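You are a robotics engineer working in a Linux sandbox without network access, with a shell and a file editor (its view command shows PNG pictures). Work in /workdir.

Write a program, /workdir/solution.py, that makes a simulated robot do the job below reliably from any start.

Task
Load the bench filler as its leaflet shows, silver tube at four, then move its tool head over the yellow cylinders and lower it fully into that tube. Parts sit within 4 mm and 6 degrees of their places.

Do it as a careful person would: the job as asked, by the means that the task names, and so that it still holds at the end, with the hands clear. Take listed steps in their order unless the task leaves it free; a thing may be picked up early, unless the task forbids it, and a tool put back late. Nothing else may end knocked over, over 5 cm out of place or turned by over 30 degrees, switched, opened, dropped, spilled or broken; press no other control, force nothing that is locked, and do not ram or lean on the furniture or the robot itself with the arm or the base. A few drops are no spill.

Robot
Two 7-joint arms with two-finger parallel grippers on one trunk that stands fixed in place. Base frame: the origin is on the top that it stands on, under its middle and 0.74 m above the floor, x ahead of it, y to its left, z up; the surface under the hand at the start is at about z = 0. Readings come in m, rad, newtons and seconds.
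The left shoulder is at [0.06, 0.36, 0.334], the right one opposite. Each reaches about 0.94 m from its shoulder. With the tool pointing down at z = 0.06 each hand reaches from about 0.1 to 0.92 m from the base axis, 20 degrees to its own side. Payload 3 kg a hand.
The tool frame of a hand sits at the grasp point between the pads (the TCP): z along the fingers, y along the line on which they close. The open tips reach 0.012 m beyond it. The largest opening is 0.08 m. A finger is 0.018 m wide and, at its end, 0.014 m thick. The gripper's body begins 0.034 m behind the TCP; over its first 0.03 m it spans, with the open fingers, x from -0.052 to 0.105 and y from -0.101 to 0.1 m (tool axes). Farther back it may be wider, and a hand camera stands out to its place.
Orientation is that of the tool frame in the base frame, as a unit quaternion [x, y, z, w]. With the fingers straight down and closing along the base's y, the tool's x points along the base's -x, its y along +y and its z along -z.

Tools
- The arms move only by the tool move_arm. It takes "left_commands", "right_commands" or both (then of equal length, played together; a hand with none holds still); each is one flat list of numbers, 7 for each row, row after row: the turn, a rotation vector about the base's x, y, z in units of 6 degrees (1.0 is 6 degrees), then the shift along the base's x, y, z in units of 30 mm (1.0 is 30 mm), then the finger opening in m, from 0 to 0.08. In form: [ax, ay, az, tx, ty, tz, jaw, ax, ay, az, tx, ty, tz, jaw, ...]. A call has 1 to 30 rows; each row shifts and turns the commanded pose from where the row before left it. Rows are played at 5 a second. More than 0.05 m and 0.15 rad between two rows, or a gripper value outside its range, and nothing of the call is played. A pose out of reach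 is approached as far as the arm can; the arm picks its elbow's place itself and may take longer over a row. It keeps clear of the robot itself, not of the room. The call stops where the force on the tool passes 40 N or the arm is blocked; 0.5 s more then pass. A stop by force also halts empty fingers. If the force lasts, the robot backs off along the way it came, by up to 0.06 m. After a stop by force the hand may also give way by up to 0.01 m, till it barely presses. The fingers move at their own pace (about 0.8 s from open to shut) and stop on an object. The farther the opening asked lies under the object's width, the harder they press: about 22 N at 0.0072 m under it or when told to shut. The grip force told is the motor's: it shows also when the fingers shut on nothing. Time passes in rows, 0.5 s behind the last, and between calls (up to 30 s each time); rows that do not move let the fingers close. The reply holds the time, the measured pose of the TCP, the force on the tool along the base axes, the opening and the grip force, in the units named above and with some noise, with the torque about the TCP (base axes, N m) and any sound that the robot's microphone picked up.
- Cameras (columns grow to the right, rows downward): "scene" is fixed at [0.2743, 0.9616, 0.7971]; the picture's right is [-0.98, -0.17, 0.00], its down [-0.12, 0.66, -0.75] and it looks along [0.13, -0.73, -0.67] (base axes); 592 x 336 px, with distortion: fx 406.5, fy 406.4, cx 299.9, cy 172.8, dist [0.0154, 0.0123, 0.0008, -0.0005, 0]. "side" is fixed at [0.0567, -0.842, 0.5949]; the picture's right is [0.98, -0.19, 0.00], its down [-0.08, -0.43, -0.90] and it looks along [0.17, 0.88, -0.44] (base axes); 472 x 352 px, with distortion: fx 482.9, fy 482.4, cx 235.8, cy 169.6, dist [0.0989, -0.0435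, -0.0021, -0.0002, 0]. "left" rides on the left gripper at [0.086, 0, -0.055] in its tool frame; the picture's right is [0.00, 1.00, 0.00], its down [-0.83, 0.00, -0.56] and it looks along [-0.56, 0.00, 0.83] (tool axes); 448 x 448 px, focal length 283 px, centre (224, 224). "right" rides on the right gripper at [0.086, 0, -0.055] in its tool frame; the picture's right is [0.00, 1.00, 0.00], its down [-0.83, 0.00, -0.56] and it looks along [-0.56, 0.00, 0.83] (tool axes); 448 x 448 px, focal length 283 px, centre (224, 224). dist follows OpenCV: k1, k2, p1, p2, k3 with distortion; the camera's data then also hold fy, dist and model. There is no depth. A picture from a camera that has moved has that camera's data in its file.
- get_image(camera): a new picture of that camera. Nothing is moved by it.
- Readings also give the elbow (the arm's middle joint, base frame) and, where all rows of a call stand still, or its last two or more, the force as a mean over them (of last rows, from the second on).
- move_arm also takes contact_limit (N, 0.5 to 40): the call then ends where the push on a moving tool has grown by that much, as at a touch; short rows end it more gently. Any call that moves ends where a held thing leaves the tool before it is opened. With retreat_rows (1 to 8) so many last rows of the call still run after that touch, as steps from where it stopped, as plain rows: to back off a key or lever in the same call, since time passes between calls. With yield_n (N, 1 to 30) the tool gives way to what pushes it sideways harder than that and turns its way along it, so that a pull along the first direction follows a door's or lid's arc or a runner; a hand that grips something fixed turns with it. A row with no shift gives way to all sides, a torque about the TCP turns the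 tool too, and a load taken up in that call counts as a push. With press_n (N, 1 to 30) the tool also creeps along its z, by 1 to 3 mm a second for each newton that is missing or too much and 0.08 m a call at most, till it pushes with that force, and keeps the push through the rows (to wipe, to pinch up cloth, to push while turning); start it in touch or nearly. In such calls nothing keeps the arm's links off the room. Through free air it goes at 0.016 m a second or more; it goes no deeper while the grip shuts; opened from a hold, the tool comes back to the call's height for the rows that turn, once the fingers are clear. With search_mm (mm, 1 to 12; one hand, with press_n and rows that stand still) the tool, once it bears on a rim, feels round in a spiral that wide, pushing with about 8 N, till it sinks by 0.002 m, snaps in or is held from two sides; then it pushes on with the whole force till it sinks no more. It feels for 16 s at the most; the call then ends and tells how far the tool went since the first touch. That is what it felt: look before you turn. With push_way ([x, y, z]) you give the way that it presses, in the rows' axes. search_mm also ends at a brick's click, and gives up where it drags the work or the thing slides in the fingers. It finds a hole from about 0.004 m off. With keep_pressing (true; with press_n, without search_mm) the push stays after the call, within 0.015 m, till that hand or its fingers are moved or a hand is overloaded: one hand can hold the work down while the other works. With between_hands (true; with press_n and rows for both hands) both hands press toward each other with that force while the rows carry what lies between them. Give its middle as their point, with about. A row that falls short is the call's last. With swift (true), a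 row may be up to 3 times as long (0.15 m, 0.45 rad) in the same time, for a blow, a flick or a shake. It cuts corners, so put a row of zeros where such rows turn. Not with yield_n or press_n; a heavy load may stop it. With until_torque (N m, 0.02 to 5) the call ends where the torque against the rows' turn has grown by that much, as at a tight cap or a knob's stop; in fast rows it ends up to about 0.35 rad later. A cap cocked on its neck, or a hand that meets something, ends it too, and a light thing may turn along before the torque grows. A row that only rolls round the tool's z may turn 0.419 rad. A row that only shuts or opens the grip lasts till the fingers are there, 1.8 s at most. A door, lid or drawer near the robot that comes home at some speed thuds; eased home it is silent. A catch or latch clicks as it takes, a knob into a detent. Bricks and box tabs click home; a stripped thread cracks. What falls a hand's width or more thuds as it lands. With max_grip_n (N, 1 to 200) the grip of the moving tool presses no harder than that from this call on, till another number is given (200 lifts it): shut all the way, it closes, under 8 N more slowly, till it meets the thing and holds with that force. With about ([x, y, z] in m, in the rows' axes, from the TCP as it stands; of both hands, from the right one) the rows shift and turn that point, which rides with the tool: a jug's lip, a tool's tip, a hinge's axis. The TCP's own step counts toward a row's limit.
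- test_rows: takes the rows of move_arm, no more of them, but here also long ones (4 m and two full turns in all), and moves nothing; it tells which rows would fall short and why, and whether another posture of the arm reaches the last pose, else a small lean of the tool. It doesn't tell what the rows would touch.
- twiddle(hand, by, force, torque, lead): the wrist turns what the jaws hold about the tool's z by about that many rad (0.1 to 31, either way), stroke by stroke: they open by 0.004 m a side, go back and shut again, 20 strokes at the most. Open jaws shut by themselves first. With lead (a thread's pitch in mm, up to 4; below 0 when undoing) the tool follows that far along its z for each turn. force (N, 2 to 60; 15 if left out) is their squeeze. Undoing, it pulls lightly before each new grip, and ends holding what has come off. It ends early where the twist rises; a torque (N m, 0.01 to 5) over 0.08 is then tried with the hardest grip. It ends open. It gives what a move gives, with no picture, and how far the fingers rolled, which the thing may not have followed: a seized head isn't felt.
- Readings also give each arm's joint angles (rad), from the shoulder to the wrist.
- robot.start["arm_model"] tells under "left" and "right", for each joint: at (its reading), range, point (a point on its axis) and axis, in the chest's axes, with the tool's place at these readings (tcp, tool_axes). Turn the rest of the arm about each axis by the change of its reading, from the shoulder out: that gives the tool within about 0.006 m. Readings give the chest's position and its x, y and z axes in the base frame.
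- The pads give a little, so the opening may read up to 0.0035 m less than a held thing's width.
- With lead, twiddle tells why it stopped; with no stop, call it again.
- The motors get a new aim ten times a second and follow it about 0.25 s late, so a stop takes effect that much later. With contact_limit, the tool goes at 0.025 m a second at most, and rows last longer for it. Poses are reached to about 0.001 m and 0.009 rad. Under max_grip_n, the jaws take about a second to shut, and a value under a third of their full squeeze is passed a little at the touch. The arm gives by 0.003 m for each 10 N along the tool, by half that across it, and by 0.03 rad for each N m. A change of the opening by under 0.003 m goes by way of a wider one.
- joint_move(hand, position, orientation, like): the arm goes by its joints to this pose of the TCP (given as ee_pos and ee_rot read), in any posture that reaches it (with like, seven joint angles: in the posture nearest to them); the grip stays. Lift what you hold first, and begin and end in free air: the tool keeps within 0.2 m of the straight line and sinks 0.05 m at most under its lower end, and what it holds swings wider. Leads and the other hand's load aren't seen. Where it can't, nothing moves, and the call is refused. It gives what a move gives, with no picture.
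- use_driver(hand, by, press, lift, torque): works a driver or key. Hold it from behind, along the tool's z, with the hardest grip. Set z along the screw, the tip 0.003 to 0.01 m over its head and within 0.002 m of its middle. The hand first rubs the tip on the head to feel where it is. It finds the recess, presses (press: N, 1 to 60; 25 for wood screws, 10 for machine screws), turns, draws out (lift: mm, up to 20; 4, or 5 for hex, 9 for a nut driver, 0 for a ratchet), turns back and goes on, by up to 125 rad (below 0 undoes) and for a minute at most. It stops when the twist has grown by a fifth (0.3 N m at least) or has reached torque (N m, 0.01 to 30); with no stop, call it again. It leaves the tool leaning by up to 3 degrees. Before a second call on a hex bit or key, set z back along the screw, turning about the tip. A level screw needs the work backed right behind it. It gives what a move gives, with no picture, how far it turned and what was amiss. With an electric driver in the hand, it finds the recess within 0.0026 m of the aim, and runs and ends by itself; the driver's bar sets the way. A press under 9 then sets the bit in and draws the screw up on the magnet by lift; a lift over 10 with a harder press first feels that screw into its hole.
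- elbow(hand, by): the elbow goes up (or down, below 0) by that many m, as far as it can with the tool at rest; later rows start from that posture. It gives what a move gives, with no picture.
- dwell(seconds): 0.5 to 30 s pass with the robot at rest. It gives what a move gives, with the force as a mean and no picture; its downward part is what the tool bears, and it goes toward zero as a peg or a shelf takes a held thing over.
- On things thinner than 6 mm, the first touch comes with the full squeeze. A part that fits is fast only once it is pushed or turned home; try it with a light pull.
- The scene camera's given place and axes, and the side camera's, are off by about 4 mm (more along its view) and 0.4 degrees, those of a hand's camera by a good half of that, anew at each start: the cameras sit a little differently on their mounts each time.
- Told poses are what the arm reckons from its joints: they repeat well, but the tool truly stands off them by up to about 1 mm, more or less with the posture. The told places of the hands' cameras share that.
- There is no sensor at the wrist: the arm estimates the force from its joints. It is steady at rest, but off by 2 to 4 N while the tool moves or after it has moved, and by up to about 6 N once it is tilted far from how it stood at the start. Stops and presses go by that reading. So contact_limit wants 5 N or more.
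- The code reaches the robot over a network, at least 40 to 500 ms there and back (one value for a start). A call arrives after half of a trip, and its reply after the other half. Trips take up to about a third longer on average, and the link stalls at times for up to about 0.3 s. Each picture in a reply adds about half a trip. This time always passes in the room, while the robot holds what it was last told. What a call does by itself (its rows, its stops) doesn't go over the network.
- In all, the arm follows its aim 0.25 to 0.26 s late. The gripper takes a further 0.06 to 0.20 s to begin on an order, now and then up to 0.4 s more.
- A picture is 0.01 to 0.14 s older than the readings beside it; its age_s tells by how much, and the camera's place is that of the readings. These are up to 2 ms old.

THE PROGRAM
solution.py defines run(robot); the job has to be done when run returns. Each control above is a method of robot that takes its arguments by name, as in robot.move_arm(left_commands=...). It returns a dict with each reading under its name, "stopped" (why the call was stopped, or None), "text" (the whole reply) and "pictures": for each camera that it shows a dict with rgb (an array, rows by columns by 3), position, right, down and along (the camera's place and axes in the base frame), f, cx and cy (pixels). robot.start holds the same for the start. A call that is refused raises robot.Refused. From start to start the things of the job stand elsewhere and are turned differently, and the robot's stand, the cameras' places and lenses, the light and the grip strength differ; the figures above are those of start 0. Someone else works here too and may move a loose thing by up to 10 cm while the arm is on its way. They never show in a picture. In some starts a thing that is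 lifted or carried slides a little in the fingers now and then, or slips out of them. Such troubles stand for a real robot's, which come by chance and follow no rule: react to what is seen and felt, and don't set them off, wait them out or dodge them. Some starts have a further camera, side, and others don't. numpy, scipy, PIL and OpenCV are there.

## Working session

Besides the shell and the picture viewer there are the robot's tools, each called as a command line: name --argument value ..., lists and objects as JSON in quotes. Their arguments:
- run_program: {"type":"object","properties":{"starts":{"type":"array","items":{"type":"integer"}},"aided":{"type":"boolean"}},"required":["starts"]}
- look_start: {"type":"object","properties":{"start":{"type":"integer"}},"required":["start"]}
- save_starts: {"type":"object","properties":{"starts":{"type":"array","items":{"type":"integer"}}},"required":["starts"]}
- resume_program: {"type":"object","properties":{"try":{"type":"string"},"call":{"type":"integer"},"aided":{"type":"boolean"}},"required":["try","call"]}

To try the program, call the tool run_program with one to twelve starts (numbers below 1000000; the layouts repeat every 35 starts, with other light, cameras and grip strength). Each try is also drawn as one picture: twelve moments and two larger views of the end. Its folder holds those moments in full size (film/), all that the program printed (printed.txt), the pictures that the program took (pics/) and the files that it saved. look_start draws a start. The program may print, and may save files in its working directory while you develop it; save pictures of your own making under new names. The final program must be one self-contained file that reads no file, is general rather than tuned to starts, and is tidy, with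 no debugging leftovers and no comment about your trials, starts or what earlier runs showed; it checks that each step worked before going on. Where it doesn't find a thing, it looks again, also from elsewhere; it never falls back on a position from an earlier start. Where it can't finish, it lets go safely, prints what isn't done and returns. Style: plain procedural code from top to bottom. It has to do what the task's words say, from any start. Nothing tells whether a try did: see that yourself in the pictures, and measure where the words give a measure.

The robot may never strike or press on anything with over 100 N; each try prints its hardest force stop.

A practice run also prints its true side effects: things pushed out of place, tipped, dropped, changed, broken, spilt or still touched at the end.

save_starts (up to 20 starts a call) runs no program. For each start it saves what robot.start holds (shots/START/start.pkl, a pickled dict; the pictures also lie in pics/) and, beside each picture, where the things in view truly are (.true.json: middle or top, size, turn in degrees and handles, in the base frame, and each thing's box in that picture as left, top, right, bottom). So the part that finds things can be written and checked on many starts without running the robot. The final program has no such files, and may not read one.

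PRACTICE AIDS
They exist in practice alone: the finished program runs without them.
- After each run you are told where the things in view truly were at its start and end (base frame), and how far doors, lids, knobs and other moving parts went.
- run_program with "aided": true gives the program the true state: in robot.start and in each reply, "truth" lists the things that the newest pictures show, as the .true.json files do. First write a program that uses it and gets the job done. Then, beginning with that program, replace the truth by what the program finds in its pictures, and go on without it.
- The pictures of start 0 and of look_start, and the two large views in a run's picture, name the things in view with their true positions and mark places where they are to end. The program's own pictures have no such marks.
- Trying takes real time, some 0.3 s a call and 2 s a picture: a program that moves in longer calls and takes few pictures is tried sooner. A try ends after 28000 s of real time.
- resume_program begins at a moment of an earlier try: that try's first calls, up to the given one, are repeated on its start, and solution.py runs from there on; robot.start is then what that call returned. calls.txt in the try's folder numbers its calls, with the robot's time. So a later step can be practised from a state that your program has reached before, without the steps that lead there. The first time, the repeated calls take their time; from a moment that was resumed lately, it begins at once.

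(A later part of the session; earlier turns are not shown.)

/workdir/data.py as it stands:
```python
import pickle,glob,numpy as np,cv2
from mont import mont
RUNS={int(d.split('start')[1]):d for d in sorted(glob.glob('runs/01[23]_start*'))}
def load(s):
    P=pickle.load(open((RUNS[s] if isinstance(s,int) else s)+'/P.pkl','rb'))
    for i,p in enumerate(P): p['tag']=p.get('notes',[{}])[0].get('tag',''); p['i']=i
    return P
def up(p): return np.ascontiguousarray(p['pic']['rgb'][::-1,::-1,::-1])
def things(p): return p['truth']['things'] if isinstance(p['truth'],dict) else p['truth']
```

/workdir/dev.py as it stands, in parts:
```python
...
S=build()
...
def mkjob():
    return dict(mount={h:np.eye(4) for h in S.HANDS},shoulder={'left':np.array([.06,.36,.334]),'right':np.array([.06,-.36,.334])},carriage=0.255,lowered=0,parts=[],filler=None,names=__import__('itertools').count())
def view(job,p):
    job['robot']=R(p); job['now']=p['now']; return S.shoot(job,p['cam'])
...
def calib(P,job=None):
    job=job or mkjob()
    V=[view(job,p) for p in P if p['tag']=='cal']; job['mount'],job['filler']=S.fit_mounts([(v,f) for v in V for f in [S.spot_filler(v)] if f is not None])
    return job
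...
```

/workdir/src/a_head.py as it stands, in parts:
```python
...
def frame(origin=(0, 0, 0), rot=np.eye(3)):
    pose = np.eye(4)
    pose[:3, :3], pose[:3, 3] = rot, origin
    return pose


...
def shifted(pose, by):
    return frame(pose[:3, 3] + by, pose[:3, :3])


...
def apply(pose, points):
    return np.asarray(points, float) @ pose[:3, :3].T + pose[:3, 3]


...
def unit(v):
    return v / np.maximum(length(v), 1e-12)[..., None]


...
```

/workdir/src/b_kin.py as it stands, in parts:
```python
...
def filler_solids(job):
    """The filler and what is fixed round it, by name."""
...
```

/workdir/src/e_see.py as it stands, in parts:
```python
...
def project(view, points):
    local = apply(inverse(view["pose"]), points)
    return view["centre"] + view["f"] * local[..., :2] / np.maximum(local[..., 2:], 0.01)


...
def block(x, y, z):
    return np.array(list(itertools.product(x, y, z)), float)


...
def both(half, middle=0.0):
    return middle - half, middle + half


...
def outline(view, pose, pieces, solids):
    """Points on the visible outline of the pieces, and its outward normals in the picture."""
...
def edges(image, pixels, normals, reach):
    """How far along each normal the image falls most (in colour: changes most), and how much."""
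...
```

View /workdir/v/a.png

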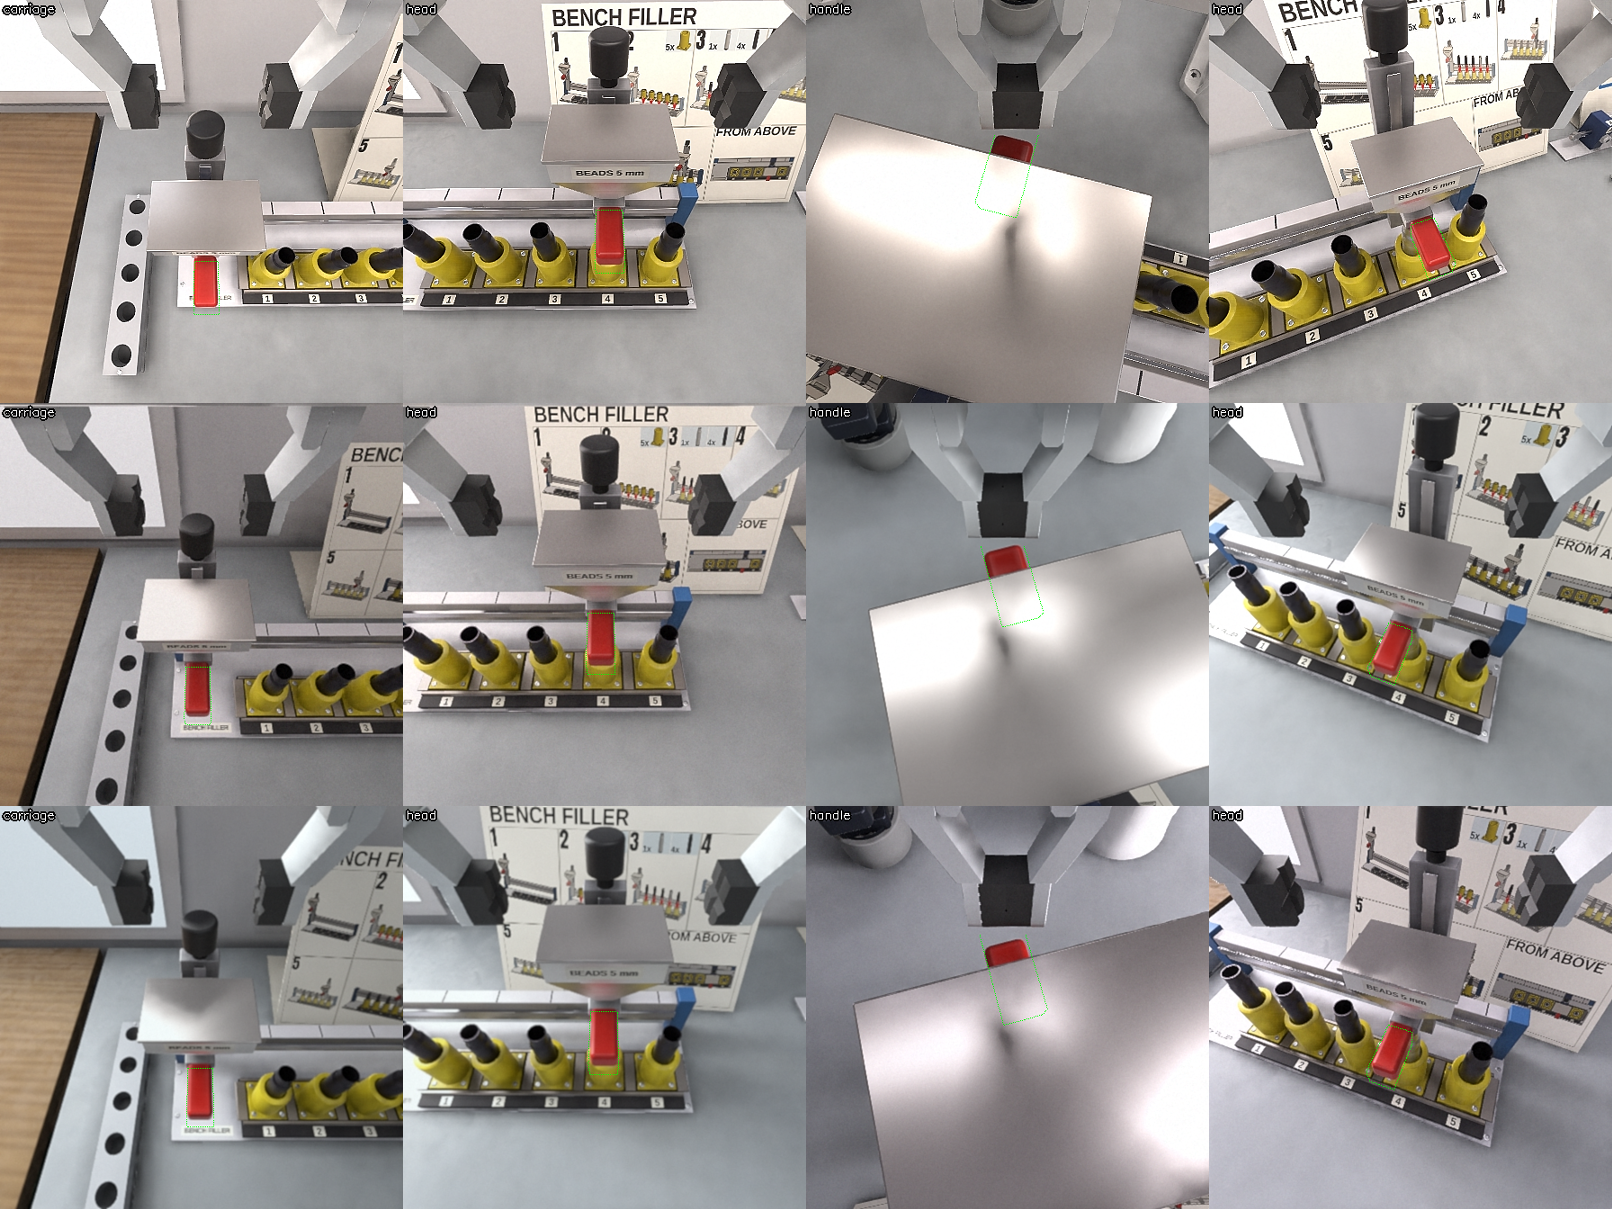

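```bash
cd /workdir && cat > t13.py <<'E'
from dev import *
from scipy.optimize import least_squares
D=[]
for s in sorted(RUNS):
    P=load(s); job=calib(P); n=0
    for p in P:
        if p['tag'] in('carriage','head'):
            t=[t for t in things(p) if 'tool head' in t['name']][0]
            v=view(job,p); y=t['centre'][1]-round(job['filler'][1,3]/0.005)*0.005; low=0.249-t['centre'][2]
            job['carriage']=y; job['lowered']=low
            D.append((p,v,job['filler']@S.frame((0,y,-low)),[S.filler_solids(job)['hopper']],job['filler'],y,low))
print(len(D))
def piece(x):
    return np.vstack([S.block(S.both(x[1]-a,x[0]),S.both(x[2]-b),S.both(x[4]-c,x[3])) for a,b,c in x[5]*(1-np.eye(3))])
x0=np.array([-0.0435,0.0215,0.010,0.213,0.007,0.002]); x=x0.copy()
for reach,ch in((8,'red'),(5,'red'),(3,'colour'),(3,'colour')):
    T=[]
    for p,v,pose,sol,*_ in D:
        pts,n=S.outline(v,pose,[piece(x)],sol); px=S.project(v,S.apply(pose,pts)); o,c=S.edges(v[ch],px,n,reach); T.append((px+o[:,None]*n)[c>0.08])
    def res(x):
        r=[]
        for (p,v,pose,*_),t in zip(D,T):
            h=cv2.convexHull(S.project(v,S.apply(pose,piece(x))).astype(np.float32),returnPoints=False)[:,0]; P=S.project(v,S.apply(pose,piece(x)))[h]
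            e=np.roll(P,-1,0)-P; n=S.unit(e)[:,::-1]*[1,-1]; r.append((t@n.T-np.sum(n*P,1)).max(1))
        return np.append(np.concatenate(r),(x-x0)/0.001)
    f=least_squares(res,x,x_scale=0.001,loss='soft_l1',diff_step=1e-3); x=f.x; print(x,f.fun.std())
S.SHAPES['handle']={'red':[piece(x)]}
for p,v,pose,sol,F,y,low in D:
    q,sh=S.fit(v,'handle',S.shifted(pose,[0,.002,.003]),[1e-5,.01,.01,1e-4,1e-4,1e-4],sol); print((1000*(q-pose)[1:3,3]).round(1),round(sh,2),round(low,3),end='; ')
E
python t13.py
```

```text
36
[-0.0396  0.0219  0.0102  0.2112  0.0093  0.002 ] 1.0369417543291721
[-0.0392  0.0218  0.0103  0.2104  0.0102  0.0025] 0.9743629638550456
[-0.0392  0.0224  0.0105  0.21    0.0098  0.0027] 0.8480621865992284
[-0.0391  0.0224  0.0105  0.21    0.0094  0.0025] 0.8420846326473136
[0.9 5.7] 0.89 0.0; [ 0.  -0.6] 0.94 0.0; [ 0.  -0.6] 0.98 0.04; [0.1 7.9] 0.96 0.0; [-0.3  0. ] 0.98 0.0; [0.2 0.8] 0.78 0.04; [0.2 1.6] 0.98 0.0; [-0.  -0.2] 0.98 0.0; [ 0.3 -0.6] 0.79 0.04; [0.  0.5] 0.96 0.0; [0.1 0. ] 0.95 0.0; [-0.5 -0.5] 0.9 0.04; [ 0.5 -0.7] 0.98 0.0; [-0.2 -0.4] 0.95 0.0; [-0.1  1.3] 0.81 0.04; [-0.2  1.1] 0.8 0.0; [ 0.4 -0.5] 0.98 0.0; [-0.2 -0.7] 0.96 0.04; [1.1 8.8] 0.96 0.0; [0.6 0.7] 0.99 0.0; [-0.   0.2] 0.82 0.04; [0.6 6.6] 0.95 0.0; [-0.1  1.1] 0.92 0.0; [-0.2  0. ] 0.85 0.021; [-0.7  3.9] 1.0 0.0; [-1.   0.6] 1.0 0.0; [ 0.1 -0. ] 0.78 0.04; [0.1 4.5] 0.97 0.0; [-0.4 -0.5] 0.99 0.0; [ 0.3 -0.1] 0.79 0.04; [0.7 1.4] 0.94 0.0; [ 0.5 -1.5] 0.98 0.0; [-0.3  1.7] 0.83 0.04; [ 0.3 -1.6] 1.0 0.0; [ 0.2 -0.5] 0.95 0.0; [0.1 0.1] 0.85 0.04; 
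```

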